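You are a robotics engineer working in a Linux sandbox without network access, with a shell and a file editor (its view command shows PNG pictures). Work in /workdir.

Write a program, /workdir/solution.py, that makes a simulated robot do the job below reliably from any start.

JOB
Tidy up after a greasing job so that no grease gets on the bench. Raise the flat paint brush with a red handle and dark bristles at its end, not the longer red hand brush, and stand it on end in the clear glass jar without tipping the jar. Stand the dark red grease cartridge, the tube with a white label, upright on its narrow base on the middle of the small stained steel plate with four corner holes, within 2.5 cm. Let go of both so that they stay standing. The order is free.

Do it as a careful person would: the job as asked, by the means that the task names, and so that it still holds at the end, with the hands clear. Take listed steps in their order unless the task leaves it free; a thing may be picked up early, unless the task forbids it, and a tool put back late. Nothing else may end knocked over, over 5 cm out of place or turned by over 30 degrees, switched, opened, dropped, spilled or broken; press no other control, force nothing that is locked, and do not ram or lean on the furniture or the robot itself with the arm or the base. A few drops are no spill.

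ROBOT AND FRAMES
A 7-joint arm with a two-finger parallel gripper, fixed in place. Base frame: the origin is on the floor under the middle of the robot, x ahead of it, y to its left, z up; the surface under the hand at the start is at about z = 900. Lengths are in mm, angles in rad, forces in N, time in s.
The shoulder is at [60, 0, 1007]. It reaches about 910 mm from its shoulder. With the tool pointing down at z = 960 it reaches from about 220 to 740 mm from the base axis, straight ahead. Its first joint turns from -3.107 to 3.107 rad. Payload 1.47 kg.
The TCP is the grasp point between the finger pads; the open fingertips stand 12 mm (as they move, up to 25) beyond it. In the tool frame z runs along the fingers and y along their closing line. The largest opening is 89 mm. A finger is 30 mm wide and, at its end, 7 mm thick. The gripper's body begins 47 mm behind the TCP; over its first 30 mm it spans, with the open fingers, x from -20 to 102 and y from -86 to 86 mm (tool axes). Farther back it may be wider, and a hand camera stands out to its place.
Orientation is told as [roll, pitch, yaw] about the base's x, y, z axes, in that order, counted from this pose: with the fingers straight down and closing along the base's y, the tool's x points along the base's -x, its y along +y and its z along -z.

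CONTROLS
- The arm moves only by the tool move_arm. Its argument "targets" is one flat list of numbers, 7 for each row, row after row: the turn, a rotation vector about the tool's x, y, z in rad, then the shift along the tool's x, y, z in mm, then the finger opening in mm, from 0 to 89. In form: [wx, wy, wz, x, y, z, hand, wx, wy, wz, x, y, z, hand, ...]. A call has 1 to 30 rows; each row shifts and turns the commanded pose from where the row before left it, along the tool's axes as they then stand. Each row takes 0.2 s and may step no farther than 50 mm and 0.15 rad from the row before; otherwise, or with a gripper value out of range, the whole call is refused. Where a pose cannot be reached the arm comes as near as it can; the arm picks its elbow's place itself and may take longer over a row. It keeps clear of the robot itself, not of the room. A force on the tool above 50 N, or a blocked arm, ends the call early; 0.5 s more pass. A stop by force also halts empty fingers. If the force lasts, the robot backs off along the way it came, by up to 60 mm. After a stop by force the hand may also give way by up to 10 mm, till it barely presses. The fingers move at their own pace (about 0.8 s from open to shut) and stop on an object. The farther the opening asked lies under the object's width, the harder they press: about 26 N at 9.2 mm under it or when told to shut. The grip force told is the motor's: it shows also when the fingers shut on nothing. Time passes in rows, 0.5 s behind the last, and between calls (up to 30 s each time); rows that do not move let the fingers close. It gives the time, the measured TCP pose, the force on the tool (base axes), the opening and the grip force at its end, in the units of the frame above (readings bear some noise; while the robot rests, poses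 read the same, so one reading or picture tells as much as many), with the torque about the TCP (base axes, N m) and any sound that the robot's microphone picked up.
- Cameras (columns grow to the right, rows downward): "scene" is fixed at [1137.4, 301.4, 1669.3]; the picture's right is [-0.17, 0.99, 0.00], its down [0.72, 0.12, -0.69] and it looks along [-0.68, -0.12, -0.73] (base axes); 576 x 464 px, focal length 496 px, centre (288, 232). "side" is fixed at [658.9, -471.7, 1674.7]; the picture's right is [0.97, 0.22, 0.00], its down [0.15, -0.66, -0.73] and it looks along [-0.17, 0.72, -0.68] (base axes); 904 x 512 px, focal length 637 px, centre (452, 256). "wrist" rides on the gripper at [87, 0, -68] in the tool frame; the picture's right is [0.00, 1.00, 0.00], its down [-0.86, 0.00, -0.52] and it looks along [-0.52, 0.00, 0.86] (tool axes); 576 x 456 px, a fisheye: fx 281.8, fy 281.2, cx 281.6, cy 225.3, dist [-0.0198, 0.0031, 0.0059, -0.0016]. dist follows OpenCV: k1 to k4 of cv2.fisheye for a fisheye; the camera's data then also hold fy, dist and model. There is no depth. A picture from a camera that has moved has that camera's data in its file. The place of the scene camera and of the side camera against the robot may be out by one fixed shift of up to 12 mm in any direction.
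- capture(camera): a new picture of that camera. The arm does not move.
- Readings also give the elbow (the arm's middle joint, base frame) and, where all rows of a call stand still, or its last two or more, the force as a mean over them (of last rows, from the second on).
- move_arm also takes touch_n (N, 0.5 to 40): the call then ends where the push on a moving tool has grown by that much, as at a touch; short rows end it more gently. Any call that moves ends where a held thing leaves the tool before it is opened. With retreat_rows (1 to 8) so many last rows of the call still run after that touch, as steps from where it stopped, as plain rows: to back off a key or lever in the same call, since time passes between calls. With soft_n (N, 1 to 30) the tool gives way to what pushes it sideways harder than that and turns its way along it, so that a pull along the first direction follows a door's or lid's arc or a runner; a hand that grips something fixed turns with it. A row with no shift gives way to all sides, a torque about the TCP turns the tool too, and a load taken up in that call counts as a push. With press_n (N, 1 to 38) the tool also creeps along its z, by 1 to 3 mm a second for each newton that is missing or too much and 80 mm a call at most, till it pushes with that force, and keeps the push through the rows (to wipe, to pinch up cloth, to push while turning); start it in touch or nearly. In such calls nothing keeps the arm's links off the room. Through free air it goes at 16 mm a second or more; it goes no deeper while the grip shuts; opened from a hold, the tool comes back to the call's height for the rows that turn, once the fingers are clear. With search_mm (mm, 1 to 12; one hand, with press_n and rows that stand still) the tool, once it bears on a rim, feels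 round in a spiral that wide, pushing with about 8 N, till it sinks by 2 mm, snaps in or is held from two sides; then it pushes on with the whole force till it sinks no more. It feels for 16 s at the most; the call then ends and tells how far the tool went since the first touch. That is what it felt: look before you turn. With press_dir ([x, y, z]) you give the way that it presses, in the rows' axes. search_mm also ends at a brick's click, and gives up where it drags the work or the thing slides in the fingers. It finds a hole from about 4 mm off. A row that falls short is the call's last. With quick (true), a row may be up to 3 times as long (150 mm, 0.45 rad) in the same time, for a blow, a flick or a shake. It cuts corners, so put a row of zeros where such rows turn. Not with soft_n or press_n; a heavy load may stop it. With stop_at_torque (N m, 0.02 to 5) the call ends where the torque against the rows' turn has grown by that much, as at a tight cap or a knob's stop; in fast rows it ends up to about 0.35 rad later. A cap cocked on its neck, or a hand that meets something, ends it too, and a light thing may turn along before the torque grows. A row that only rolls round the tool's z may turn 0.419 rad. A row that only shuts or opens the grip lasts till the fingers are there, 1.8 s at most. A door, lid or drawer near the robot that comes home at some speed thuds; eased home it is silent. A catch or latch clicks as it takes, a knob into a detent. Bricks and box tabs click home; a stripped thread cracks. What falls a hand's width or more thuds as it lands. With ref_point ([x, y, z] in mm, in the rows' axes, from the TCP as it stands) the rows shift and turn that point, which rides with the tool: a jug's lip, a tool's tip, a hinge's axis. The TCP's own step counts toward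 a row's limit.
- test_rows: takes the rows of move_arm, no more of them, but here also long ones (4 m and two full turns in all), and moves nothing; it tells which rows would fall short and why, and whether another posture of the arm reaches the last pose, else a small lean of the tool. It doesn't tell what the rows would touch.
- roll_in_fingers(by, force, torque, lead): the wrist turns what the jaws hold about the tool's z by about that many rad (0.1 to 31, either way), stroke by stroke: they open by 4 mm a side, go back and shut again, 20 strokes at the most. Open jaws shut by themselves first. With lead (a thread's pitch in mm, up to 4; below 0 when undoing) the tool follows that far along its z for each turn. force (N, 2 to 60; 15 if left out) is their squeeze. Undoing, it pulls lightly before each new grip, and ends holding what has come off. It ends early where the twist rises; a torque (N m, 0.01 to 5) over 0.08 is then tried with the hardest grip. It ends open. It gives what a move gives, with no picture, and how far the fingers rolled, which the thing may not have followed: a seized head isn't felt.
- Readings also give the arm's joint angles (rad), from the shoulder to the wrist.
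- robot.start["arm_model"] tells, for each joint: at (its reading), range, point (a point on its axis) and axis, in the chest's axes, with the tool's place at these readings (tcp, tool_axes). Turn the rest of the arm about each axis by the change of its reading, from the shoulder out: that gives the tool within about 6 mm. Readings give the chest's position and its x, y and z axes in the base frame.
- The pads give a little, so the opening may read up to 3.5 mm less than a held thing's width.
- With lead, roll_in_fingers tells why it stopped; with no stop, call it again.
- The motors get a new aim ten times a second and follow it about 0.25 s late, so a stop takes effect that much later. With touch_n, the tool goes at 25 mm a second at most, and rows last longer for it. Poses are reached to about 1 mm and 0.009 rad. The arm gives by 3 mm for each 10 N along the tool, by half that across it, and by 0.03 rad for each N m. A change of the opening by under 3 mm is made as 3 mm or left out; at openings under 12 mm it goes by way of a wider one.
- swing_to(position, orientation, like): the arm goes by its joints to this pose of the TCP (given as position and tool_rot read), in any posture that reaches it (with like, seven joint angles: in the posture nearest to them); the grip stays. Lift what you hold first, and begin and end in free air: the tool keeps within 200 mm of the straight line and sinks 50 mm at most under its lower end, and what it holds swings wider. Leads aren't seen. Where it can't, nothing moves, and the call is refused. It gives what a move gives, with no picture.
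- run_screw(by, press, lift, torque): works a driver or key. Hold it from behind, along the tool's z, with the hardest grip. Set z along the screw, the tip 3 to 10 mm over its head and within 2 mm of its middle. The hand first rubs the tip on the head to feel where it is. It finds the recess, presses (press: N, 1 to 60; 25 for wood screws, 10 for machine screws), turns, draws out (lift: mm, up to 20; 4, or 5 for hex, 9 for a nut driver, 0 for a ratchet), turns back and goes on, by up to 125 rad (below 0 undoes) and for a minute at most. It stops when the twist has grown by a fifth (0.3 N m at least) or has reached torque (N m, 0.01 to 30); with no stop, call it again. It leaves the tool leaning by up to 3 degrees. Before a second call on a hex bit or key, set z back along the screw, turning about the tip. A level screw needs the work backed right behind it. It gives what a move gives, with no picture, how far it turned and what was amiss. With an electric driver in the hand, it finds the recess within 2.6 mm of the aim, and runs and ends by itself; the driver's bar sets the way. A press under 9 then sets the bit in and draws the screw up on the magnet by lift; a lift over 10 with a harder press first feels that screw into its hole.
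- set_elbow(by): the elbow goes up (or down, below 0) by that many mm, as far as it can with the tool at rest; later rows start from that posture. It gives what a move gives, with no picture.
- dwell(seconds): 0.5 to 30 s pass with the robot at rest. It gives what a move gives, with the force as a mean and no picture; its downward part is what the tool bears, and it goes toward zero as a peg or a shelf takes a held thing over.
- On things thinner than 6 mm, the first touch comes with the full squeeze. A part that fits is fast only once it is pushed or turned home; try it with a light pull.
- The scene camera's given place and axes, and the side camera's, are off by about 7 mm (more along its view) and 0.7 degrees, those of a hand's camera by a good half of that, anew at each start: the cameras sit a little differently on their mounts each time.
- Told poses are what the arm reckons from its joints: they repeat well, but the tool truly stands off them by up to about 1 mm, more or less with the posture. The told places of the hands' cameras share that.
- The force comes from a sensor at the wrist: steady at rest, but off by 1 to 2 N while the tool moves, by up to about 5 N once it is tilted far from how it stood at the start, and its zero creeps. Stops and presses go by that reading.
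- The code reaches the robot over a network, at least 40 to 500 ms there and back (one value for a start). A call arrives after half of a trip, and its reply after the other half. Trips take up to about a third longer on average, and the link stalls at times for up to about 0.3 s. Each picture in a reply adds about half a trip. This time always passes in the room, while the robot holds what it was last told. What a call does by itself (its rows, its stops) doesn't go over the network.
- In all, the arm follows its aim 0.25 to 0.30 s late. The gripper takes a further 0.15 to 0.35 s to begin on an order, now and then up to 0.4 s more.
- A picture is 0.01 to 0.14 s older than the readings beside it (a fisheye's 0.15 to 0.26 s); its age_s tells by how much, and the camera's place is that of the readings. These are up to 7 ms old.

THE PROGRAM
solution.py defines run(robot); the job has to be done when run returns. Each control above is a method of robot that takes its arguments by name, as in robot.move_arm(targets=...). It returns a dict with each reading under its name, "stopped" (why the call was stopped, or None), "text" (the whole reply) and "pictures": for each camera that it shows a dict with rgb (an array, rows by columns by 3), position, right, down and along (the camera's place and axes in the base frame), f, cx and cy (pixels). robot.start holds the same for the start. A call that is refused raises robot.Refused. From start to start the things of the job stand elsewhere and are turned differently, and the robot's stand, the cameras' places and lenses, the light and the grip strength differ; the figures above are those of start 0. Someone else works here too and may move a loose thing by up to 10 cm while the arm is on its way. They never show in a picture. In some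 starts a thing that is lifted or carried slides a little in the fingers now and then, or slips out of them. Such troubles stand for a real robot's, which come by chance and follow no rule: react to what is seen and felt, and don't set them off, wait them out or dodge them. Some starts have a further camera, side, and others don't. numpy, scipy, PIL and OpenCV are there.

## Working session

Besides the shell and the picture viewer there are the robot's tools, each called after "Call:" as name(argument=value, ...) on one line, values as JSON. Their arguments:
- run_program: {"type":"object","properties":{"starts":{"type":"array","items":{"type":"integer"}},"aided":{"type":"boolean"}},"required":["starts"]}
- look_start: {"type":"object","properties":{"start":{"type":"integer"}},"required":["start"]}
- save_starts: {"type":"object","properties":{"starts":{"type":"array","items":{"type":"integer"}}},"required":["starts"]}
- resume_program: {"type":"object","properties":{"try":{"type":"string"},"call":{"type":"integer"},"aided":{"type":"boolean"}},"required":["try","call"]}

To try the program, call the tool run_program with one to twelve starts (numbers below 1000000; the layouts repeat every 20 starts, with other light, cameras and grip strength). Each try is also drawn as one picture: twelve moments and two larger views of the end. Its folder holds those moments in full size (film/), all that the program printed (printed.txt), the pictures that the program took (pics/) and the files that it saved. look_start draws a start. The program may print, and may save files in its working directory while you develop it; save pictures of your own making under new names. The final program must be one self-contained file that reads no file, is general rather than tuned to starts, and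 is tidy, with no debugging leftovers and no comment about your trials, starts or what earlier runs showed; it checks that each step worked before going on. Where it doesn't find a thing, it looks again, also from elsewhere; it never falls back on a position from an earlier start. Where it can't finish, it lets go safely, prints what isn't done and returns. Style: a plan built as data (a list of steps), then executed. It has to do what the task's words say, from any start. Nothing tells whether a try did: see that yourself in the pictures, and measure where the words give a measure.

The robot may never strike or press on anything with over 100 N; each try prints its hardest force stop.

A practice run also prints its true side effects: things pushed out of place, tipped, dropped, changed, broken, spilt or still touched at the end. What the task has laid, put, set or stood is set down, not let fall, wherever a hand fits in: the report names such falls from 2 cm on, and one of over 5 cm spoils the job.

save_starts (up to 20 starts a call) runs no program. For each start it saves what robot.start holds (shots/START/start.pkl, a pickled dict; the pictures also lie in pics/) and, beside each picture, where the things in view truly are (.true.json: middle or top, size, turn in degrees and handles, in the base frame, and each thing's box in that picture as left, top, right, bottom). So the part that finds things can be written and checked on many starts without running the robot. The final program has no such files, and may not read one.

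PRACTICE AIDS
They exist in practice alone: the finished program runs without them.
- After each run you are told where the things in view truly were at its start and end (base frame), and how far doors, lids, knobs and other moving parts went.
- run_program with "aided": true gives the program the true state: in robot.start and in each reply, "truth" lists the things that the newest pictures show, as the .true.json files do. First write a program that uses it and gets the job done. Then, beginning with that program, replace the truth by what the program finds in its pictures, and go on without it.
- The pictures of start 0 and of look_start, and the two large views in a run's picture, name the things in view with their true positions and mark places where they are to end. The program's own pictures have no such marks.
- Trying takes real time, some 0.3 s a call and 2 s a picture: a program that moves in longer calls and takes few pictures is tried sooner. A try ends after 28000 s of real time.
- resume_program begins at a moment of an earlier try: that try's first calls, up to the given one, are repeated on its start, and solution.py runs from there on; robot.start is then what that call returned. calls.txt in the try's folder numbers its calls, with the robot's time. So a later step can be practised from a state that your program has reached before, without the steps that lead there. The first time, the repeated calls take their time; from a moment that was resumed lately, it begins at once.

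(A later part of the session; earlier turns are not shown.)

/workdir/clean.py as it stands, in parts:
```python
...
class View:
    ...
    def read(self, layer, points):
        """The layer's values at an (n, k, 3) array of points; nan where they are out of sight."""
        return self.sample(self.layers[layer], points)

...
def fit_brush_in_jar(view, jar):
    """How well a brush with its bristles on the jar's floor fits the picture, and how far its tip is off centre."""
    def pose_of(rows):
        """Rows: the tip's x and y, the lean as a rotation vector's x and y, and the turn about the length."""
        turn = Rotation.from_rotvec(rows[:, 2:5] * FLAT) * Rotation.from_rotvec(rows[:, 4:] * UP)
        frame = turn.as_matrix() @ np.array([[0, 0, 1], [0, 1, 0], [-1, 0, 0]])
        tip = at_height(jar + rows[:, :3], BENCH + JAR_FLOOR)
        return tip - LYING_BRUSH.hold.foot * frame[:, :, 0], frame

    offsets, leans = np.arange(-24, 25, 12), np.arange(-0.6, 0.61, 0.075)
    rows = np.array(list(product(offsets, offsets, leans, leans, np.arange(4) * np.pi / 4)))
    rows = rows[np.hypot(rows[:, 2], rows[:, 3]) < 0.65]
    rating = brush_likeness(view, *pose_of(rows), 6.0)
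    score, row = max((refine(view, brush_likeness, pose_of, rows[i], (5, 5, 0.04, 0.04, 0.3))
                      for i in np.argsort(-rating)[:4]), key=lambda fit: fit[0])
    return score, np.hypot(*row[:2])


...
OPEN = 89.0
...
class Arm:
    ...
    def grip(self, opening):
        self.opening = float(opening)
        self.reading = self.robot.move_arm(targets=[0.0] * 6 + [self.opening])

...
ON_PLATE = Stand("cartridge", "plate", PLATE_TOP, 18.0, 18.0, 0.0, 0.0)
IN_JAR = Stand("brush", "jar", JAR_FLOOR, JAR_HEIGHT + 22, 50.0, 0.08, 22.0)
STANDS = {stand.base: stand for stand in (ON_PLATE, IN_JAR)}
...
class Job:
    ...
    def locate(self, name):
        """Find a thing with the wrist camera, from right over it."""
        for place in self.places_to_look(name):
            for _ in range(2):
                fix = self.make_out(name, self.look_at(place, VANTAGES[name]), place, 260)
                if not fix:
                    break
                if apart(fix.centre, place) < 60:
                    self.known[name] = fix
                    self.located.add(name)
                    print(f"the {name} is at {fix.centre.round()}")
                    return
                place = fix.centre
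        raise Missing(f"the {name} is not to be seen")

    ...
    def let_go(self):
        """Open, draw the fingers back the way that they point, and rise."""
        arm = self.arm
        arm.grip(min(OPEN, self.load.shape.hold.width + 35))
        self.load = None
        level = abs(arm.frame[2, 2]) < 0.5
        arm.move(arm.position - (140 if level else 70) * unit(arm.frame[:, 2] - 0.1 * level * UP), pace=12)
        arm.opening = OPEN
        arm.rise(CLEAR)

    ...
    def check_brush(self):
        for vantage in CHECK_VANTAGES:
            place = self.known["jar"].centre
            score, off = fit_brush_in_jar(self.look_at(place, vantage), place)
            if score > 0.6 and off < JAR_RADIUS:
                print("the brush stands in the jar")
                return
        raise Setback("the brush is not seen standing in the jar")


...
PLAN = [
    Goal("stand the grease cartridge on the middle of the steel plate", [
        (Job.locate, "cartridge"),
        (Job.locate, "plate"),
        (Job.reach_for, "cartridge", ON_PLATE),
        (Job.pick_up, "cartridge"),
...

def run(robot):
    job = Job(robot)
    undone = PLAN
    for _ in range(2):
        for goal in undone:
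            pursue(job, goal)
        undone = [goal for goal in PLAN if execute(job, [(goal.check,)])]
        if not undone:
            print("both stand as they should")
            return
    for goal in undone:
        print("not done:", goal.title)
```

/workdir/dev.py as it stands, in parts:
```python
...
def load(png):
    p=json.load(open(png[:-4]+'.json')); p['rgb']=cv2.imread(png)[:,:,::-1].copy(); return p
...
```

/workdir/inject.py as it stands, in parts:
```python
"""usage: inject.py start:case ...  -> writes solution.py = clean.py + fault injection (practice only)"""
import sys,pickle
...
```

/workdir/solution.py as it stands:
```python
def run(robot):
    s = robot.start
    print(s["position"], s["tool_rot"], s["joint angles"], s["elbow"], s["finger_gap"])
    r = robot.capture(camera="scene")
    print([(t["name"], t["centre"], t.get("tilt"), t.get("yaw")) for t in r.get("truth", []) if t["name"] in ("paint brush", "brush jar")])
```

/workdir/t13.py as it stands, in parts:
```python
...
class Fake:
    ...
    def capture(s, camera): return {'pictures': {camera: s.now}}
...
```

```bash
cd /workdir && python - <<'EOF'
s = open('clean.py').read()
def rep(a, b=''):
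    global s
    assert s.count(a) == 1, (a, s.count(a))
    s = s.replace(a, b)
rep('JAR_HEIGHT + 22, 50.0, 0.08, 22.0)', 'JAR_HEIGHT + 22, 50.0, 0.14, 21.0)')
rep('''    """How well a brush with its bristles on the jar's floor fits the picture, and how far its tip is off centre."""''',
    '''    """How well a brush with its bristles on the jar's floor fits the picture, its tip's offset and its lean."""''')
rep('return score, np.hypot(*row[:2])', 'return score, np.hypot(*row[:2]), np.hypot(*row[2:4])')
rep('score, off = fit_brush_in_jar', 'score, off, lean = fit_brush_in_jar')
rep('print("the brush stands in the jar")', 'print(f"the brush stands in the jar, leaning by {np.degrees(lean):.0f} degrees")')
open('clean.py', 'w').write(s)
# measuring variant: prints the true tilt just before and after the fingers open
t = s.replace('''        arm.grip(min(OPEN, self.load.shape.hold.width + 35))\n''', '''        def tell(tag):
            things = arm.robot.capture(camera="wrist").get("truth", [])
            print("   ", tag, [(t["centre"], t.get("tilt")) for t in things if t["name"] == "paint brush"])
        if self.load.name == "brush":
            tell("held")
        arm.grip(min(OPEN, self.load.shape.hold.width + 35))
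        if self.load.name == "brush":
            tell("open")
''').replace('''def run(robot):
    job = Job(robot)
''', '''def run(robot):
    del PLAN[0]
    job = Job(robot)
''').replace('''                    print(f"the {name} is at {fix.centre.round()}")\n''', '')
open('solution.py', 'w').write(t)
EOF
```

```text
(no output)
```

Call:
run_program(starts=[101,20,24,32,31,38], aided=true)

```text
start 101: the program ran to its end; ended at 78 s after 39 calls; force stops 0; side effects: none; picture: runs/024_start101/film.png
truly, at the start (base frame, mm): paint brush middle [683.0, 115.0, 908.0], turned -176.0 degrees; brush jar middle [543.0, 211.0, 945.0], turned -10.0 degrees; grease cartridge middle [254.0, 465.0, 995.0], turned 160.0 degrees; steel plate middle [346.0, 388.0, 902.0], turned 37.0 degrees
truly, at the end (base frame, mm): paint brush middle [546.0, 238.0, 1014.0], turned -90.0 degrees; brush jar middle [546.0, 212.0, 945.0], turned -6.0 degrees; grease cartridge middle [254.0, 465.0, 995.0], turned 160.0 degrees; steel plate middle [346.0, 388.0, 902.0], turned 37.0 degrees
truly, parts that move: test key slides from 0 (shut) to 2 (open) mm: -0 at the start, -0 to -0 on the way, -0 at the end; flux remover bottle trigger turns from 0 (shut) to 20 (open) degrees: -0 at the start, -0 to -0 on the way, -0 at the end
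    held [([547.0, 237.0, 1014.0], 84)]
    open [([546.0, 238.0, 1014.0], 84)]
the brush stands in the jar, leaning by 8 degrees
the brush stands in the jar, leaning by 8 degrees
both stand as they should

start 20: the program ran to its end; ended at 102 s after 50 calls; force stops 0; side effects: none; picture: runs/024_start20/film.png
truly, at the start (base frame, mm): paint brush middle [739.0, 15.0, 908.0], turned -107.0 degrees; brush jar middle [556.0, 231.0, 945.0], turned -72.0 degrees; grease cartridge middle [462.0, 446.0, 995.0], turned -124.0 degrees; steel plate middle [361.0, 357.0, 902.0], turned -148.0 degrees
truly, at the end (base frame, mm): paint brush middle [553.0, 260.0, 1013.0], turned -84.0 degrees; brush jar middle [555.0, 233.0, 945.0], turned -75.0 degrees; grease cartridge middle [462.0, 446.0, 995.0], turned -124.0 degrees; steel plate middle [361.0, 357.0, 902.0], turned -148.0 degrees; test key middle [770.0, 261.0, 930.0], slid to -0.0 (shut 0.0, open 2.0)
truly, parts that move: test key slides from 0 (shut) to 2 (open) mm: -0 at the start, -0 to -0 on the way, -0 at the end; flux remover bottle trigger turns from 0 (shut) to 20 (open) degrees: -0 at the start, -0 to -0 on the way, -0 at the end; brass insert slides from 0 (shut) to 6 (open) mm: 0 at the start, 0 to 0 on the way, 0 at the end
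the brush is not between the fingers
    held [([554.0, 257.0, 1014.0], 84)]
    open [([553.0, 260.0, 1013.0], 82)]
the brush stands in the jar, leaning by 10 degrees
the brush stands in the jar, leaning by 10 degrees
both stand as they should

start 24: the program ran to its end; ended at 88 s after 39 calls; force stops 0; side effects: none; picture: runs/024_start24/film.png
truly, at the start (base frame, mm): paint brush middle [640.0, 38.0, 908.0], turned -76.0 degrees; brush jar middle [480.0, 220.0, 945.0], turned 53.0 degrees; grease cartridge middle [104.0, 557.0, 995.0], turned -24.0 degrees; steel plate middle [255.0, 401.0, 902.0], turned -121.0 degrees; drive gear middle [321.0, 675.0, 907.0], turned -45.0 degrees
truly, at the end (base frame, mm): paint brush middle [478.0, 247.0, 1013.0], turned -85.0 degrees; brush jar middle [480.0, 220.0, 945.0], turned 53.0 degrees; grease cartridge middle [104.0, 557.0, 995.0], turned -24.0 degrees; steel plate middle [255.0, 401.0, 902.0], turned -121.0 degrees; test key middle [735.0, 226.0, 930.0], slid to -0.0 (shut 0.0, open 2.0); hand brush middle [543.0, 416.0, 939.0], turned -45.0 degrees
truly, parts that move: test key slides from 0 (shut) to 2 (open) mm: -0 at the start, -0 to -0 on the way, -0 at the end; flux remover bottle trigger turns from 0 (shut) to 20 (open) degrees: -0 at the start, -0 to -0 on the way, -0 at the end
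    held [([478.0, 247.0, 1013.0], 82)]
    open [([478.0, 247.0, 1013.0], 82)]
the brush stands in the jar, leaning by 10 degrees
the brush stands in the jar, leaning by 10 degrees
both stand as they should

start 32: the program ran to its end; ended at 88 s after 40 calls; force stops 0; side effects: none; picture: runs/024_start32/film.png
truly, at the start (base frame, mm): paint brush middle [652.0, 29.0, 908.0], turned -39.0 degrees; brush jar middle [660.0, 200.0, 945.0], turned -114.0 degrees; grease cartridge middle [346.0, 439.0, 995.0], turned 59.0 degrees; steel plate middle [447.0, 306.0, 902.0], turned -129.0 degrees
truly, at the end (base frame, mm): paint brush middle [663.0, 226.0, 1013.0], turned -96.0 degrees; brush jar middle [660.0, 200.0, 945.0], turned -114.0 degrees; grease cartridge middle [346.0, 439.0, 995.0], turned 59.0 degrees; steel plate middle [447.0, 306.0, 902.0], turned -129.0 degrees; test key middle [805.0, 226.0, 930.0], slid to -0.0 (shut 0.0, open 2.0); spare fuse middle [873.0, 159.0, 918.0], turned -45.0 degrees; fuse tester middle [827.0, 248.0, 916.0], turned -45.0 degrees; spare fuse middle [905.0, 128.0, 918.0], turned -45.0 degrees; hand brush middle [614.0, 416.0, 939.0], turned -45.0 degrees
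truly, parts that move: test key slides from 0 (shut) to 2 (open) mm: -0 at the start, -0 to -0 on the way, -0 at the end; flux remover bottle trigger turns from 0 (shut) to 20 (open) degrees: -0 at the start, -0 to -0 on the way, -0 at the end
    held [([663.0, 223.0, 1014.0], 85)]
    open [([663.0, 226.0, 1013.0], 83)]
the brush stands in the jar, leaning by 10 degrees
the brush stands in the jar, leaning by 10 degrees
both stand as they should

start 31: the program ran to its end; ended at 91 s after 39 calls; force stops 0; side effects: none; picture: runs/024_start31/film.png
truly, at the start (base frame, mm): paint brush middle [660.0, 155.0, 908.0], turned -15.0 degrees; brush jar middle [498.0, 229.0, 945.0], turned -134.0 degrees; grease cartridge middle [212.0, 693.0, 995.0], turned -72.0 degrees; steel plate middle [267.0, 523.0, 902.0], turned -5.0 degrees
truly, at the end (base frame, mm): paint brush middle [496.0, 256.0, 1014.0], turned -84.0 degrees; brush jar middle [499.0, 231.0, 945.0], turned -132.0 degrees; grease cartridge middle [212.0, 693.0, 995.0], turned -72.0 degrees; steel plate middle [267.0, 523.0, 902.0], turned -5.0 degrees
truly, parts that move: test key slides from 0 (shut) to 2 (open) mm: -0 at the start, -0 to -0 on the way, -0 at the end; flux remover bottle trigger turns from 0 (shut) to 20 (open) degrees: -0 at the start, -0 to -0 on the way, -0 at the end
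    held [([497.0, 256.0, 1014.0], 85)]
    open [([496.0, 256.0, 1014.0], 85)]
the brush stands in the jar, leaning by 7 degrees
the brush stands in the jar, leaning by 7 degrees
both stand as they should

start 38: the program ran to its end; ended at 84 s after 38 calls; force stops 0; side effects: none; picture: runs/024_start38/film.png
truly, at the start (base frame, mm): paint brush middle [716.0, 83.0, 908.0], turned -44.0 degrees; brush jar middle [468.0, 279.0, 945.0], turned 69.0 degrees; grease cartridge middle [165.0, 465.0, 995.0], turned -5.0 degrees; steel plate middle [284.0, 359.0, 902.0], turned 73.0 degrees; hand brush middle [473.0, 416.0, 939.0], turned -45.0 degrees; drive gear middle [251.0, 675.0, 907.0], turned -45.0 degrees
truly, at the end (base frame, mm): paint brush middle [461.0, 306.0, 1013.0], turned -77.0 degrees; brush jar middle [467.0, 279.0, 945.0], turned 67.0 degrees; grease cartridge middle [165.0, 465.0, 995.0], turned -5.0 degrees; steel plate middle [284.0, 359.0, 902.0], turned 73.0 degrees; test key middle [664.0, 226.0, 930.0], slid to -0.0 (shut 0.0, open 2.0); hand brush middle [473.0, 416.0, 939.0], turned -45.0 degrees; fuse tester middle [686.0, 247.0, 916.0], turned -45.0 degrees; spare fuse middle [732.0, 159.0, 918.0], turned -45.0 degrees; spare fuse middle [764.0, 127.0, 918.0], turned -45.0 degrees; screwdriver middle [616.0, 336.0, 910.0], turned -100.0 degrees; spare fuse middle [795.0, 95.0, 918.0], turned -45.0 degrees
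truly, parts that move: test key slides from 0 (shut) to 2 (open) mm: -0 at the start, -0 to -0 on the way, -0 at the end; flux remover bottle trigger turns from 0 (shut) to 20 (open) degrees: -0 at the start, -0 to -0 on the way, -0 at the end
    held [([461.0, 306.0, 1014.0], 83)]
    open [([461.0, 306.0, 1013.0], 82)]
the brush stands in the jar, leaning by 11 degrees
the brush stands in the jar, leaning by 11 degrees
both stand as they should
```

```bash
cd /workdir && cp clean.py solution.py && awk 'length > 120' solution.py | wc -l && grep -c truth solution.py
```

```text
0
0
```

Call:
run_program(starts=[110,111,112,113,114,115,116,117,118,119], aided=false)

```text
start 110: the program ran to its end; ended at 222 s after 102 calls; force stops 0; side effects: none; picture: runs/025_start110/film.png
truly, at the start (base frame, mm): paint brush middle [666.0, 47.0, 908.0], turned -113.0 degrees; brush jar middle [529.0, 307.0, 945.0], turned 42.0 degrees; grease cartridge middle [191.0, 569.0, 995.0], turned -11.0 degrees; steel plate middle [343.0, 394.0, 902.0], turned 118.0 degrees
truly, at the end (base frame, mm): paint brush middle [525.0, 332.0, 1014.0], turned -80.0 degrees; brush jar middle [529.0, 308.0, 945.0], turned 43.0 degrees; grease cartridge middle [342.0, 396.0, 1000.0], turned -34.0 degrees; steel plate middle [343.0, 394.0, 902.0], turned 118.0 degrees; hand brush middle [543.0, 416.0, 939.0], turned -45.0 degrees; test key middle [735.0, 226.0, 930.0], slid to -0.0 (shut 0.0, open 2.0); fuse tester middle [757.0, 248.0, 916.0], turned -45.0 degrees; spare fuse middle [803.0, 159.0, 918.0], turned -45.0 degrees; screwdriver middle [687.0, 336.0, 910.0], turned -100.0 degrees; spare fuse middle [834.0, 128.0, 918.0], turned -45.0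 degrees
truly, parts that move: servo horn turns from -70 (shut) to 70 (open) degrees: 22 at the start, 22 to 22 on the way, 22 at the end; sweep key slides from 0 (shut) to 2 (open) mm: -0 at the start, -0 to -0 on the way, -0 at the end; servo dial turns from 0 (shut) to 120 (open) degrees: 0 at the start, 0 to 0 on the way, 0 at the end; servo tester switch slides from 0 (shut) to 10 (open) mm: 0 at the start, 0 to 0 on the way, 0 at the end; output key slides from 0 (shut) to 2 (open) mm: -0 at the start, -0 to -0 on the way, -0 at the end; supply switch slides from 0 (shut) to 10 (open) mm: -0 at the start, -0 to -0 on the way, -0 at the end; voltage dial turns from 0 (shut) to 120 (open) degrees: 0 at the start, 0 to 0 on the way, 0 at the end; test key slides from 0 (shut) to 2 (open) mm: -0 at the start, -0 to -0 on the way, -0 at the end
the cartridge is at [191. 570. 995.]
the plate is at [344. 397. 905.]
the cartridge stands 3 mm from the middle of the plate
the jar is at [529. 308. 945.]
the brush is at [668.  49. 908.]
setback: stopped in row 5: the held thing left the tool; the commanded pose is now the measured one
the jar is at [529. 308. 945.]
the brush is at [674.  54. 908.]
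the brush is not between the fingers
the brush is at [744.   8. 908.]
the brush stands in the jar, leaning by 8 degrees
the cartridge stands 4 mm from the middle of the plate
the brush stands in the jar, leaning by 8 degrees
both stand as they should

start 111: the program ran to its end; ended at 176 s after 78 calls; force stops 0; side effects: none; picture: runs/025_start111/film.png
truly, at the start (base frame, mm): paint brush middle [660.0, 155.0, 908.0], turned -15.0 degrees; brush jar middle [498.0, 229.0, 945.0], turned -134.0 degrees; grease cartridge middle [212.0, 693.0, 995.0], turned -72.0 degrees; steel plate middle [267.0, 523.0, 902.0], turned -5.0 degrees
truly, at the end (base frame, mm): paint brush middle [498.0, 257.0, 1014.0], turned -84.0 degrees; brush jar middle [501.0, 231.0, 945.0], turned -131.0 degrees; grease cartridge middle [266.0, 529.0, 1000.0], turned -82.0 degrees; steel plate middle [267.0, 523.0, 902.0], turned -5.0 degrees
truly, parts that move: servo horn turns from -70 (shut) to 70 (open) degrees: 22 at the start, 22 to 22 on the way, 22 at the end; sweep key slides from 0 (shut) to 2 (open) mm: -0 at the start, -0 to -0 on the way, -0 at the end; servo dial turns from 0 (shut) to 120 (open) degrees: 0 at the start, 0 to 0 on the way, 0 at the end; servo tester switch slides from 0 (shut) to 10 (open) mm: 0 at the start, 0 to 0 on the way, 0 at the end; output key slides from 0 (shut) to 2 (open) mm: -0 at the start, -0 to -0 on the way, -0 at the end; supply switch slides from 0 (shut) to 10 (open) mm: -0 at the start, -0 to -0 on the way, -0 at the end; voltage dial turns from 0 (shut) to 120 (open) degrees: 0 at the start, 0 to 0 on the way, 0 at the end; test key slides from 0 (shut) to 2 (open) mm: -0 at the start,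 -0 to -0 on the way, -0 at the end
the cartridge is at [211. 693. 995.]
the plate is at [268. 526. 905.]
the cartridge stands 8 mm from the middle of the plate
the jar is at [501. 232. 945.]
the brush is at [661. 157. 908.]
the brush is not between the fingers
the brush is at [621. 121. 908.]
the brush stands in the jar, leaning by 8 degrees
the cartridge stands 10 mm from the middle of the plate
the brush stands in the jar, leaning by 8 degrees
both stand as they should

start 112: the program ran to its end; ended at 164 s after 75 calls; force stops 0; side effects: none; picture: runs/025_start112/film.png
truly, at the start (base frame, mm): paint brush middle [652.0, 28.0, 908.0], turned -39.0 degrees; brush jar middle [660.0, 199.0, 945.0], turned -114.0 degrees; grease cartridge middle [346.0, 439.0, 995.0], turned 59.0 degrees; steel plate middle [448.0, 306.0, 902.0], turned -129.0 degrees
truly, at the end (base frame, mm): paint brush middle [661.0, 227.0, 1014.0], turned -96.0 degrees; brush jar middle [658.0, 202.0, 945.0], turned -115.0 degrees; grease cartridge middle [441.0, 312.0, 1000.0], turned 48.0 degrees; steel plate middle [448.0, 306.0, 902.0], turned -129.0 degrees; test key middle [805.0, 226.0, 930.0], slid to -0.0 (shut 0.0, open 2.0); spare fuse middle [873.0, 159.0, 918.0], turned -45.0 degrees; fuse tester middle [827.0, 247.0, 916.0], turned -45.0 degrees; spare fuse middle [905.0, 127.0, 918.0], turned -45.0 degrees; hand brush middle [614.0, 416.0, 939.0], turned -45.0 degrees
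truly, parts that move: servo horn turns from -70 (shut) to 70 (open) degrees: 22 at the start, 22 to 22 on the way, 22 at the end; sweep key slides from 0 (shut) to 2 (open) mm: -0 at the start, -0 to -0 on the way, -0 at the end; servo dial turns from 0 (shut) to 120 (open) degrees: 0 at the start, 0 to 0 on the way, 0 at the end; servo tester switch slides from 0 (shut) to 10 (open) mm: 0 at the start, 0 to 0 on the way, 0 at the end; test key slides from 0 (shut) to 2 (open) mm: -0 at the start, -0 to -0 on the way, -0 at the end; flux remover bottle trigger turns from 0 (shut) to 20 (open) degrees: -0 at the start, -0 to -0 on the way, -0 at the end
the cartridge is at [346. 439. 995.]
the plate is at [446. 309. 905.]
the cartridge stands 10 mm from the middle of the plate
the jar is at [658. 202. 945.]
the brush is at [650.  32. 908.]
the brush stands in the jar, leaning by 8 degrees
the cartridge stands 8 mm from the middle of the plate
the brush stands in the jar, leaning by 8 degrees
both stand as they should

start 113: the program ran to its end; ended at 242 s after 126 calls; force stops 0; side effects: none; picture: runs/025_start113/film.png
truly, at the start (base frame, mm): paint brush middle [574.0, 101.0, 908.0], turned 111.0 degrees; brush jar middle [498.0, 323.0, 945.0], turned 140.0 degrees; grease cartridge middle [223.0, 434.0, 995.0], turned -71.0 degrees; steel plate middle [338.0, 328.0, 902.0], turned -43.0 degrees
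truly, at the end (base frame, mm): paint brush middle [493.0, 348.0, 1014.0], turned -78.0 degrees; brush jar middle [498.0, 323.0, 945.0], turned 140.0 degrees; grease cartridge middle [336.0, 328.0, 1000.0], turned -90.0 degrees; steel plate middle [338.0, 328.0, 902.0], turned -43.0 degrees; test key middle [699.0, 261.0, 930.0], slid to -0.0 (shut 0.0, open 2.0); hand brush middle [508.0, 451.0, 939.0], turned -45.0 degrees; fuse tester middle [721.0, 283.0, 916.0], turned -45.0 degrees; spare fuse middle [767.0, 195.0, 918.0], turned -45.0 degrees; spare fuse middle [799.0, 163.0, 918.0], turned -45.0 degrees; screwdriver middle [651.0, 372.0, 910.0], turned -100.0 degrees; spare fuse middle [831.0, 131.0, 918.0], turned -45.0 degrees; flux remover bottle trigger middle [869.0, 325.0, 1080.0], turned to -0.0 degrees (shut 0.0, open 20.0)
truly, parts that move: servo horn turns from -70 (shut) to 70 (open) degrees: 22 at the start, 22 to 22 on the way, 22 at the end; test key slides from 0 (shut) to 2 (open) mm: -0 at the start, -0 to -0 on the way, -0 at the end; flux remover bottle trigger turns from 0 (shut) to 20 (open) degrees: -0 at the start, -0 to -0 on the way, -0 at the end
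the cartridge is at [223. 434. 995.]
the plate is at [338. 328. 905.]
the cartridge stands 5 mm from the middle of the plate
the jar is at [497. 324. 945.]
the brush is at [575. 100. 908.]
setback: stopped in row 4: the held thing left the tool; the commanded pose is now the measured one
the jar is at [498. 324. 945.]
the brush is at [579. 101. 908.]
setback: stopped in row 4: the held thing left the tool; the commanded pose is now the measured one
the jar is at [498. 326. 945.]
the brush is at [580. 103. 908.]
setback: stopped in row 6: the held thing left the tool; the commanded pose is now the measured one
the jar is at [498. 324. 945.]
the brush is at [585.  97. 908.]
the brush stands in the jar, leaning by 7 degrees
the cartridge stands 6 mm from the middle of the plate
the brush stands in the jar, leaning by 7 degrees
both stand as they should

start 114: the program ran to its end; ended at 139 s after 69 calls; force stops 0; side effects: none; picture: runs/025_start114/film.png
truly, at the start (base frame, mm): paint brush middle [682.0, 70.0, 908.0], turned -101.0 degrees; brush jar middle [481.0, 209.0, 945.0], turned 108.0 degrees; grease cartridge middle [85.0, 572.0, 995.0], turned -97.0 degrees; steel plate middle [382.0, 378.0, 902.0], turned 106.0 degrees
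truly, at the end (base frame, mm): paint brush middle [485.0, 238.0, 1014.0], turned -87.0 degrees; brush jar middle [486.0, 212.0, 945.0], turned 110.0 degrees; grease cartridge middle [379.0, 378.0, 1000.0], turned -134.0 degrees; steel plate middle [382.0, 378.0, 902.0], turned 106.0 degrees; test key middle [735.0, 226.0, 930.0], slid to -0.0 (shut 0.0, open 2.0); hand brush middle [543.0, 416.0, 939.0], turned -45.0 degrees
truly, parts that move: servo horn turns from -70 (shut) to 70 (open) degrees: 22 at the start, 22 to 22 on the way, 22 at the end; sweep key slides from 0 (shut) to 2 (open) mm: -0 at the start, -0 to -0 on the way, -0 at the end; servo tester switch slides from 0 (shut) to 10 (open) mm: 0 at the start, 0 to 0 on the way, 0 at the end; servo dial turns from 0 (shut) to 120 (open) degrees: 0 at the start, 0 to 0 on the way, 0 at the end; output key slides from 0 (shut) to 2 (open) mm: -0 at the start, -0 to -0 on the way, -0 at the end; supply switch slides from 0 (shut) to 10 (open) mm: -0 at the start, -0 to -0 on the way, -0 at the end; voltage dial turns from 0 (shut) to 120 (open) degrees: 0 at the start, 0 to 0 on the way, 0 at the end; test key slides from 0 (shut) to 2 (open) mm: -0 at the start, -0 to -0 on the way, -0 at the end
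the cartridge is at [ 85. 573. 995.]
the plate is at [379. 380. 905.]
the cartridge stands 4 mm from the middle of the plate
the jar is at [484. 213. 945.]
the brush is at [683.  74. 908.]
the brush stands in the jar, leaning by 9 degrees
the cartridge stands 4 mm from the middle of the plate
the brush stands in the jar, leaning by 9 degrees
both stand as they should

start 115: the program ran to its end; ended at 169 s after 81 calls; force stops 0; side effects: none; picture: runs/025_start115/film.png
truly, at the start (base frame, mm): paint brush middle [697.0, 41.0, 908.0], turned -33.0 degrees; brush jar middle [468.0, 116.0, 945.0], turned -52.0 degrees; grease cartridge middle [104.0, 465.0, 995.0], turned -6.0 degrees; steel plate middle [313.0, 299.0, 902.0], turned -125.0 degrees; hand brush middle [543.0, 345.0, 939.0], turned -45.0 degrees; screwdriver middle [586.0, 412.0, 906.0], turned -74.0 degrees; drive gear middle [322.0, 605.0, 907.0], turned -45.0 degrees; left board plug middle [672.0, 523.0, 1004.0], turned -45.0 degrees; right board plug middle [689.0, 495.0, 1001.0], turned -45.0 degrees
truly, at the end (base frame, mm): paint brush middle [473.0, 142.0, 1014.0], turned -100.0 degrees; brush jar middle [470.0, 118.0, 945.0], turned -53.0 degrees; grease cartridge middle [313.0, 298.0, 1000.0], turned -41.0 degrees; steel plate middle [313.0, 299.0, 902.0], turned -125.0 degrees
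truly, parts that move: servo horn turns from -70 (shut) to 70 (open) degrees: 22 at the start, 22 to 22 on the way, 22 at the end; sweep key slides from 0 (shut) to 2 (open) mm: -0 at the start, -0 to -0 on the way, -0 at the end; servo tester switch slides from 0 (shut) to 10 (open) mm: 0 at the start, 0 to 0 on the way, 0 at the end; servo dial turns from 0 (shut) to 120 (open) degrees: 0 at the start, 0 to 0 on the way, 0 at the end; supply switch slides from 0 (shut) to 10 (open) mm: -0 at the start, -0 to -0 on the way, -0 at the end; test key slides from 0 (shut) to 2 (open) mm: -0 at the start, -0 to -0 on the way, -0 at the end; flux remover bottle trigger turns from 0 (shut) to 20 (open) degrees: -0 at the start, -0 to -0 on the way, -0 at the end
the cartridge is at [103. 466. 995.]
the plate is at [314. 302. 905.]
the cartridge stands 2 mm from the middle of the plate
the jar is at [471. 119. 945.]
the brush is at [698.  45. 908.]
the brush is not between the fingers
the brush stands in the jar, leaning by 7 degrees
the cartridge stands 3 mm from the middle of the plate
the brush stands in the jar, leaning by 7 degrees
both stand as they should

start 116: the program ran to its end; ended at 159 s after 81 calls; force stops 0; side effects: none; picture: runs/025_start116/film.png
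truly, at the start (base frame, mm): paint brush middle [687.0, 49.0, 908.0], turned 97.0 degrees; brush jar middle [614.0, 214.0, 945.0], turned 139.0 degrees; grease cartridge middle [431.0, 429.0, 995.0], turned 9.0 degrees; steel plate middle [355.0, 293.0, 902.0], turned 107.0 degrees
truly, at the end (base frame, mm): paint brush middle [617.0, 239.0, 1014.0], turned -94.0 degrees; brush jar middle [614.0, 214.0, 945.0], turned 139.0 degrees; grease cartridge middle [353.0, 292.0, 1000.0], turned 0.0 degrees; steel plate middle [355.0, 293.0, 902.0], turned 107.0 degrees; test key middle [735.0, 226.0, 930.0], slid to -0.0 (shut 0.0, open 2.0); spare fuse middle [803.0, 159.0, 918.0], turned -45.0 degrees; fuse tester middle [757.0, 248.0, 916.0], turned -45.0 degrees; spare fuse middle [834.0, 128.0, 918.0], turned -45.0 degrees; hand brush middle [543.0, 416.0, 939.0], turned -45.0 degrees; spare fuse middle [866.0, 96.0, 918.0], turned -45.0 degrees
truly, parts that move: test key slides from 0 (shut) to 2 (open) mm: -0 at the start, -0 to -0 on the way, -0 at the end; flux remover bottle trigger turns from 0 (shut) to 20 (open) degrees: -0 at the start, -0 to -0 on the way, -0 at the end; brass insert slides from 0 (shut) to 6 (open) mm: 0 at the start, 0 to 0 on the way, 0 at the end
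the cartridge is at [434. 428. 995.]
the plate is at [354. 293. 905.]
the cartridge stands 3 mm from the middle of the plate
the jar is at [615. 215. 945.]
the brush is at [687.  46. 908.]
the brush is not between the fingers
the brush stands in the jar, leaning by 9 degrees
the cartridge stands 0 mm from the middle of the plate
the brush stands in the jar, leaning by 9 degrees
both stand as they should

start 117: the program ran to its end; ended at 171 s after 73 calls; force stops 0; side effects: none; picture: runs/025_start117/film.png
truly, at the start (base frame, mm): paint brush middle [606.0, 86.0, 908.0], turned 113.0 degrees; brush jar middle [480.0, 217.0, 945.0], turned 27.0 degrees; grease cartridge middle [242.0, 388.0, 995.0], turned 154.0 degrees; steel plate middle [385.0, 313.0, 902.0], turned -116.0 degrees
truly, at the end (base frame, mm): paint brush middle [477.0, 245.0, 1013.0], turned -83.0 degrees; brush jar middle [480.0, 217.0, 945.0], turned 27.0 degrees; grease cartridge middle [383.0, 311.0, 1000.0], turned 129.0 degrees; steel plate middle [385.0, 313.0, 902.0], turned -116.0 degrees; test key middle [735.0, 226.0, 930.0], slid to -0.0 (shut 0.0, open 2.0); hand brush middle [543.0, 416.0, 939.0], turned -45.0 degrees
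truly, parts that move: servo horn turns from -70 (shut) to 70 (open) degrees: 22 at the start, 22 to 22 on the way, 22 at the end; sweep key slides from 0 (shut) to 2 (open) mm: -0 at the start, -0 to -0 on the way, -0 at the end; test key slides from 0 (shut) to 2 (open) mm: -0 at the start, -0 to -0 on the way, -0 at the end; flux remover bottle trigger turns from 0 (shut) to 20 (open) degrees: -0 at the start, -0 to -0 on the way, -0 at the end
the cartridge is at [243. 388. 995.]
the plate is at [385. 313. 905.]
the cartridge stands 2 mm from the middle of the plate
the jar is at [479. 218. 945.]
the brush is at [607.  84. 908.]
the brush stands in the jar, leaning by 12 degrees
the cartridge stands 3 mm from the middle of the plate
the brush stands in the jar, leaning by 12 degrees
both stand as they should

start 118: the program ran to its end; ended at 181 s after 78 calls; force stops 0; side effects: none; picture: runs/025_start118/film.png
truly, at the start (base frame, mm): paint brush middle [716.0, 83.0, 908.0], turned -44.0 degrees; brush jar middle [468.0, 279.0, 945.0], turned 69.0 degrees; grease cartridge middle [165.0, 465.0, 995.0], turned -5.0 degrees; steel plate middle [283.0, 359.0, 902.0], turned 73.0 degrees; hand brush middle [472.0, 416.0, 939.0], turned -45.0 degrees
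truly, at the end (base frame, mm): paint brush middle [463.0, 306.0, 1014.0], turned -78.0 degrees; brush jar middle [468.0, 281.0, 945.0], turned 68.0 degrees; grease cartridge middle [283.0, 357.0, 1000.0], turned -23.0 degrees; steel plate middle [283.0, 359.0, 902.0], turned 73.0 degrees; test key middle [664.0, 226.0, 930.0], slid to -0.0 (shut 0.0, open 2.0); hand brush middle [472.0, 416.0, 939.0], turned -45.0 degrees; fuse tester middle [686.0, 248.0, 916.0], turned -45.0 degrees; spare fuse middle [732.0, 159.0, 918.0], turned -45.0 degrees; spare fuse middle [764.0, 128.0, 918.0], turned -45.0 degrees; screwdriver middle [616.0, 336.0, 910.0], turned -100.0 degrees; spare fuse middle [795.0, 96.0, 918.0], turned -45.0 degrees
truly, parts that move: servo horn turns from -70 (shut) to 70 (open) degrees: 22 at the start, 22 to 22 on the way, 22 at the end; sweep key slides from 0 (shut) to 2 (open) mm: -0 at the start, -0 to -0 on the way, -0 at the end; servo dial turns from 0 (shut) to 120 (open) degrees: 0 at the start, 0 to 0 on the way, 0 at the end; servo tester switch slides from 0 (shut) to 10 (open) mm: 0 at the start, 0 to 0 on the way, 0 at the end; test key slides from 0 (shut) to 2 (open) mm: -0 at the start, -0 to -0 on the way, -0 at the end; flux remover bottle trigger turns from 0 (shut) to 20 (open) degrees: -0 at the start, -0 to -0 on the way, -0 at the end
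the cartridge is at [164. 464. 995.]
the plate is at [283. 359. 905.]
the cartridge stands 2 mm from the middle of the plate
the jar is at [467. 281. 945.]
the brush is at [714.  84. 908.]
the brush is not between the fingers
the brush stands in the jar, leaning by 7 degrees
the cartridge stands 3 mm from the middle of the plate
the brush stands in the jar, leaning by 7 degrees
both stand as they should

start 119: the program ran to its end; ended at 136 s after 67 calls; force stops 0; side effects: none; picture: runs/025_start119/film.png
truly, at the start (base frame, mm): paint brush middle [539.0, 73.0, 908.0], turned -106.0 degrees; brush jar middle [428.0, 200.0, 945.0], turned 160.0 degrees; grease cartridge middle [233.0, 543.0, 995.0], turned 176.0 degrees; steel plate middle [363.0, 334.0, 902.0], turned -144.0 degrees; hand brush middle [472.0, 416.0, 939.0], turned -45.0 degrees
truly, at the end (base frame, mm): paint brush middle [425.0, 228.0, 1013.0], turned -84.0 degrees; brush jar middle [428.0, 200.0, 945.0], turned 160.0 degrees; grease cartridge middle [366.0, 331.0, 1000.0], turned 151.0 degrees; steel plate middle [363.0, 334.0, 902.0], turned -144.0 degrees; test key middle [664.0, 226.0, 930.0], slid to -0.0 (shut 0.0, open 2.0)
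truly, parts that move: test key slides from 0 (shut) to 2 (open) mm: -0 at the start, -0 to -0 on the way, -0 at the end; servo horn turns from -70 (shut) to 70 (open) degrees: 22 at the start, 22 to 22 on the way, 22 at the end; sweep key slides from 0 (shut) to 2 (open) mm: -0 at the start, -0 to -0 on the way, -0 at the end; servo dial turns from 0 (shut) to 120 (open) degrees: 0 at the start, 0 to 0 on the way, 0 at the end; servo tester switch slides from 0 (shut) to 10 (open) mm: 0 at the start, 0 to 0 on the way, 0 at the end; flux remover bottle trigger turns from 0 (shut) to 20 (open) degrees: -0 at the start, -0 to -0 on the way, -0 at the end
the cartridge is at [233. 543. 995.]
the plate is at [367. 333. 905.]
the cartridge stands 2 mm from the middle of the plate
the jar is at [429. 199. 945.]
the brush is at [542.  72. 908.]
the brush stands in the jar, leaning by 12 degrees
the cartridge stands 1 mm from the middle of the plate
the brush stands in the jar, leaning by 11 degrees
both stand as they should
```

```bash
cd /workdir && cat runs/025_start113/calls.txt | sed -n 28,104p | awk '{printf "%s:%s:%s  ", $1,$2,substr($4,1,3)}'; echo; ls runs/025_start113/pics/*.png | xargs -n1 basename | tr '\n' ' '; grep -l "held thing left" runs/*/printed.txt | while read f; do echo -n "$(dirname $f | xargs basename): "; grep -oE "row [0-9]+: the held" $f | tr '\n' ' ' | sed 's/: the held//g'; echo; done
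```

```text
28:62.4:mov  29:62.5:cap  30:67.2:mov  31:67.3:cap  32:70.2:mov  33:70.4:cap  34:75.2:mov  35:77.7:mov  36:77.8:cap  37:81.7:mov  38:85.9:mov  39:86.8:mov  40:86.9:cap  41:88.5:mov  42:88.6:cap  43:90.3:mov  44:91.6:mov  45:92.5:mov  46:94.1:mov  47:96.1:mov  48:97.8:mov  49:98.7:mov  50:103.7:mov  51:103.9:cap  52:106.7:mov  53:106.8:cap  54:111.7:mov  55:114.2:mov  56:114.3:cap  57:118.7:mov  58:122.9:mov  59:123.8:mov  60:123.9:cap  61:125.5:mov  62:125.6:cap  63:127.2:mov  64:128.1:mov  65:129.7:mov  66:131.6:mov  67:133.7:mov  68:134.5:mov  69:139.4:mov  70:139.5:cap  71:142.3:mov  72:142.4:cap  73:147.2:mov  74:149.7:mov  75:149.8:cap  76:153.5:mov  77:157.5:mov  78:158.4:mov  79:158.5:cap  80:160.1:mov  81:160.2:cap  82:161.8:mov  83:163.4:mov  84:164.3:mov  85:165.9:mov  86:167.8:mov  87:169.3:mov  88:170.1:mov  89:175.0:mov  90:175.1:cap  91:177.9:mov  92:178.0:cap  93:182.9:mov  94:185.4:mov  95:185.5:cap  96:189.7:mov  97:193.7:mov  98:194.6:mov  99:194.7:cap  100:196.3:mov  101:196.4:cap  102:198.0:mov  103:199.9:mov  104:204.2:mov  
000_scene.png 000_side.png 000_wrist.png 003_wrist.png 005_wrist.png 009_wrist.png 013_wrist.png 015_wrist.png 020_wrist.png 026_wrist.png 030_wrist.png 036_wrist.png 039_wrist.png 041_wrist.png 045_wrist.png 051_wrist.png 053_wrist.png 065_wrist.png 067_wrist.png 071_wrist.png 076_wrist.png 079_wrist.png 088_wrist.png 091_wrist.png 094_wrist.png 100_wrist.png 102_wrist.png 112_wrist.png 115_wrist.png 118_wrist.png 123_wrist.png 125_wrist.png 130_wrist.png 132_wrist.png 136_wrist.png 137_scene.png 138_side.png 141_wrist.png 149_wrist.png 151_wrist.png 154_wrist.png 003_start8: row 5 
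005_start0: row 1 row 2 
005_start8: row 1 
006_start3: row 6 
006_start7: row 1 
013_start20: row 2 row 4 
013_start21: row 6 
013_start22: row 4 row 6 
014_start21: row 5 
015_start63: row 5 
015_start68: row 6 
018_start101: row 4 row 4 
018_start105: row 22 row 6 
019_start101: row 4 
025_start110: row 5 
025_start113: row 4 row 4 row 6 
```

```bash
cd /workdir && cat > solution.py <<'EOF'
import numpy as np
from scipy.spatial.transform import Rotation
def run(robot):
    s = robot.start
    F = Rotation.from_euler("xyz", s["tool_rot"]).as_matrix() @ np.diag([-1., 1, -1])
    def tell(r):
        t = robot.capture(camera="wrist").get("truth", [])
        print(r["position"], r["finger_gap"], r["gripper_force"], r["ft_force"], r["stopped"], [(o["centre"], o.get("tilt")) for o in t if o["name"] == "paint brush"])
    print(s["tool_rot"])
    tell(s)
    for step in [4.5] * 6 + [14] * 7:
        r = robot.move_arm(targets=[0, 0, 0, *(F.T @ [0, 0, step]), 0])
        tell(r)
        if r["stopped"]: break
EOF
python - <<'EOF'
from PIL import Image, ImageDraw
fs = ['051_wrist','053_wrist','076_wrist','079_wrist','100_wrist','102_wrist','123_wrist','125_wrist']
W,H=400,317
im = Image.new('RGB',(W*4,H*2))
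for i,f in enumerate(fs):
    p = Image.open(f'/workdir/runs/025_start113/pics/{f}.png').convert('RGB').crop((138,150,438,388)).resize((W,H))
    ImageDraw.Draw(p).text((5,5),f,fill=(255,255,0))
    im.paste(p,((i//2)*W,(i%2)*H))
im.save('/workdir/view/s113.png')
EOF
```

```text
(no output)
```

Call:
resume_program(try="025_start113", call=62, aided=true)

```text
start 113: the program ran to its end; ended at 129 s after 7 calls; force stops 0; side effects: grease brush is still touched; picture: runs/026_start113/film.png
truly, at the start (base frame, mm): paint brush middle [574.0, 101.0, 908.0], turned 111.0 degrees; brush jar middle [498.0, 323.0, 945.0], turned 140.0 degrees; grease cartridge middle [223.0, 434.0, 995.0], turned -71.0 degrees; steel plate middle [338.0, 328.0, 902.0], turned -43.0 degrees
truly, at the end (base frame, mm): paint brush middle [580.0, 105.0, 908.0], turned 112.0 degrees; brush jar middle [498.0, 323.0, 945.0], turned 140.0 degrees; grease cartridge middle [336.0, 328.0, 1000.0], turned -90.0 degrees; steel plate middle [338.0, 328.0, 902.0], turned -43.0 degrees; spare fuse middle [767.0, 195.0, 918.0], turned -45.0 degrees; test key middle [699.0, 261.0, 930.0], slid to -0.0 (shut 0.0, open 2.0); spare fuse middle [799.0, 163.0, 918.0], turned -45.0 degrees; spare fuse middle [831.0, 131.0, 918.0], turned -45.0 degrees; fuse tester middle [721.0, 283.0, 916.0], turned -45.0 degrees; felt block middle [827.0, 269.0, 918.0], turned -41.0 degrees; screwdriver middle [651.0, 372.0, 910.0], turned -100.0 degrees; hand brush middle [508.0, 451.0, 939.0], turned -45.0 degrees; iron cradle middle [933.0, 227.0, 923.0], turned -45.0 degrees; soldering iron middle [957.0, 251.0, 939.0], turned -45.0 degrees; wire brush middle [838.0,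 -180.0, 920.0], turned -43.0 degrees; iron cord middle [990.0, 162.0, 907.0]
truly, parts that move: servo horn turns from -70 (shut) to 70 (open) degrees: 22 at the start, 22 to 22 on the way, 22 at the end; sweep key slides from 0 (shut) to 2 (open) mm: -0 at the start, -0 to -0 on the way, -0 at the end; test key slides from 0 (shut) to 2 (open) mm: -0 at the start, -0 to -0 on the way, -0 at the end
[-0.003, 0.0, 1.972]
[593.6, 68.9, 925.1] 26.0 28.1 [0.1, 0.0, 1.4] None [([579.0, 103.0, 908.0], 0)]
[593.3, 69.0, 929.1] 26.0 27.6 [0.2, 0.3, -0.7] None [([579.0, 103.0, 912.0], 0)]
[593.6, 68.7, 934.5] 24.8 8.2 [0.3, -0.1, 0.3] None [([579.0, 104.0, 908.0], 1)]
[593.3, 69.2, 938.5] 0.0 22.8 [-0.1, 0.0, 0.8] stopped in row 1: the held thing left the tool; the commanded pose is now the measured one [([580.0, 105.0, 908.0], 0)]
```

View /workdir/view/s113.png

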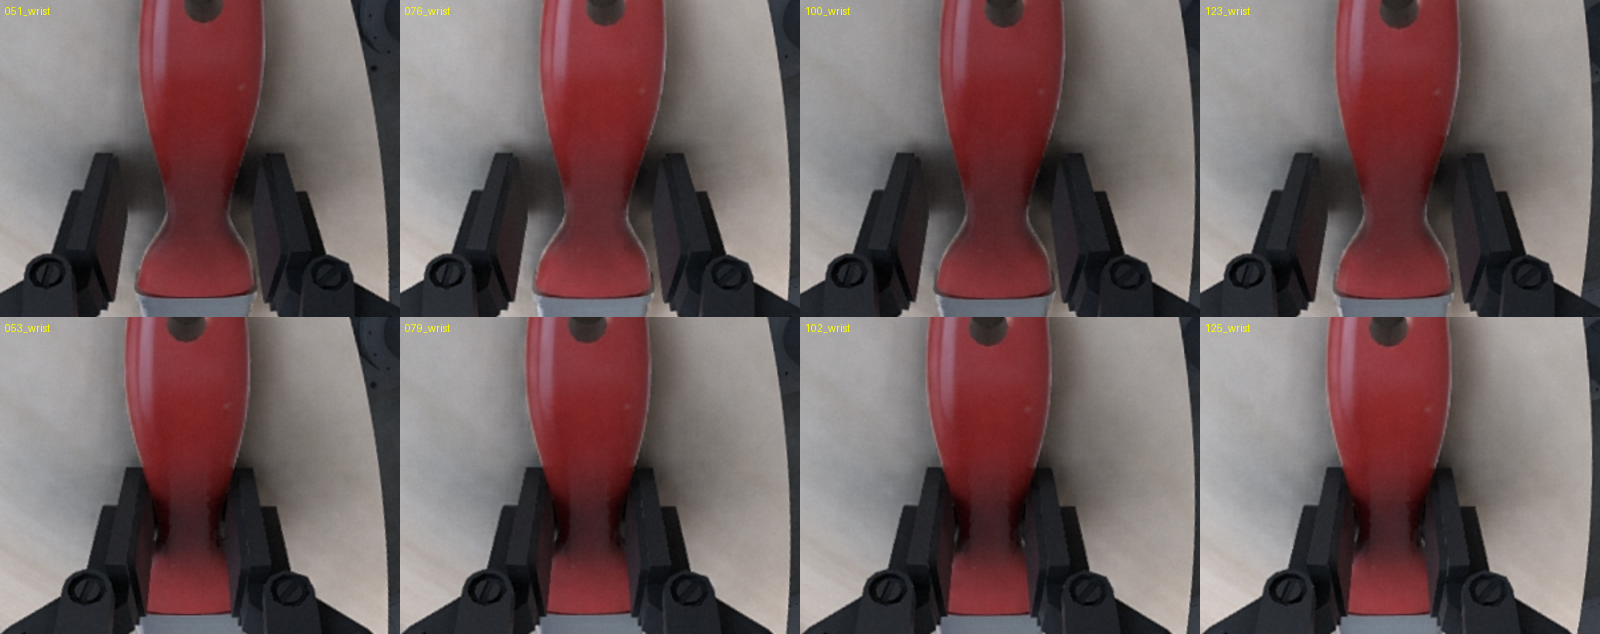

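```bash
cd /workdir && cat > solution.py <<'EOF'
import numpy as np
from scipy.spatial.transform import Rotation
def run(robot):
    s = robot.start
    F = Rotation.from_euler("xyz", s["tool_rot"]).as_matrix() @ np.diag([-1., 1, -1])
    def tell(tag):
        r = robot.capture(camera="wrist")
        print(tag, r.get("t"), r.get("position", [0, 0, 0])[2], r.get("finger_gap"), r.get("gripper_force"), [(o["centre"][2], o.get("tilt")) for o in r.get("truth", []) if o["name"] == "paint brush"])
    for k in range(3):
        r = robot.move_arm(targets=[0, 0, 0, *(F.T @ [0, 0, 4.5]), 0])
        print("move", r["t"], r["finger_gap"], r["gripper_force"], r["stopped"])
        for _ in range(7):
            tell(k)
        if r["stopped"]: break
EOF
```

```text
(no output)
```

Call:
resume_program(try="025_start113", call=62, aided=true)

```text
start 113: the program ran to its end; ended at 132 s after 24 calls; force stops 0; side effects: grease brush is still touched; picture: runs/027_start113/film.png
truly, at the start (base frame, mm): paint brush middle [574.0, 101.0, 908.0], turned 111.0 degrees; brush jar middle [498.0, 323.0, 945.0], turned 140.0 degrees; grease cartridge middle [223.0, 434.0, 995.0], turned -71.0 degrees; steel plate middle [338.0, 328.0, 902.0], turned -43.0 degrees
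truly, at the end (base frame, mm): paint brush middle [579.0, 105.0, 908.0], turned 114.0 degrees; brush jar middle [498.0, 323.0, 945.0], turned 140.0 degrees; grease cartridge middle [336.0, 328.0, 1000.0], turned -90.0 degrees; steel plate middle [338.0, 328.0, 902.0], turned -43.0 degrees; spare fuse middle [767.0, 195.0, 918.0], turned -45.0 degrees; test key middle [699.0, 261.0, 930.0], slid to -0.0 (shut 0.0, open 2.0); spare fuse middle [799.0, 163.0, 918.0], turned -45.0 degrees; spare fuse middle [831.0, 131.0, 918.0], turned -45.0 degrees; fuse tester middle [721.0, 283.0, 916.0], turned -45.0 degrees; felt block middle [827.0, 269.0, 918.0], turned -41.0 degrees; screwdriver middle [651.0, 372.0, 910.0], turned -100.0 degrees; hand brush middle [508.0, 451.0, 939.0], turned -45.0 degrees; iron cradle middle [933.0, 227.0, 923.0], turned -45.0 degrees; soldering iron middle [957.0, 251.0, 939.0], turned -45.0 degrees; wire brush middle [838.0, -180.0, 920.0], turned -43.0 degrees; iron cord middle [990.0, 162.0, 907.0]
truly, parts that move: test key slides from 0 (shut) to 2 (open) mm: -0 at the start, -0 to -0 on the way, -0 at the end
move 126.5 26.0 27.8 None
0 None 0 None None [(912.0, 0)]
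0 None 0 None None [(912.0, 0)]
0 None 0 None None [(912.0, 0)]
0 None 0 None None [(912.0, 0)]
0 None 0 None None [(912.0, 0)]
0 None 0 None None [(912.0, 0)]
0 None 0 None None [(912.0, 0)]
move 128.7 25.2 0.8 None
1 None 0 None None [(908.0, 1)]
1 None 0 None None [(908.0, 1)]
1 None 0 None None [(908.0, 0)]
1 None 0 None None [(908.0, 1)]
1 None 0 None None [(908.0, 1)]
1 None 0 None None [(908.0, 1)]
1 None 0 None None [(908.0, 1)]
move 130.8 0.0 22.8 stopped in row 1: the held thing left the tool; the commanded pose is now the measured one
2 None 0 None None [(908.0, 1)]
2 None 0 None None [(908.0, 1)]
2 None 0 None None [(908.0, 0)]
2 None 0 None None [(908.0, 0)]
2 None 0 None None [(908.0, 0)]
2 None 0 None None [(908.0, 0)]
2 None 0 None None [(908.0, 0)]
```

```bash
cd /workdir && cp clean.py solution.py && cmp clean.py solution.py && md5sum solution.py
```

```text
d6c0def3a58b801b1b158a9198fd9afb  solution.py
```

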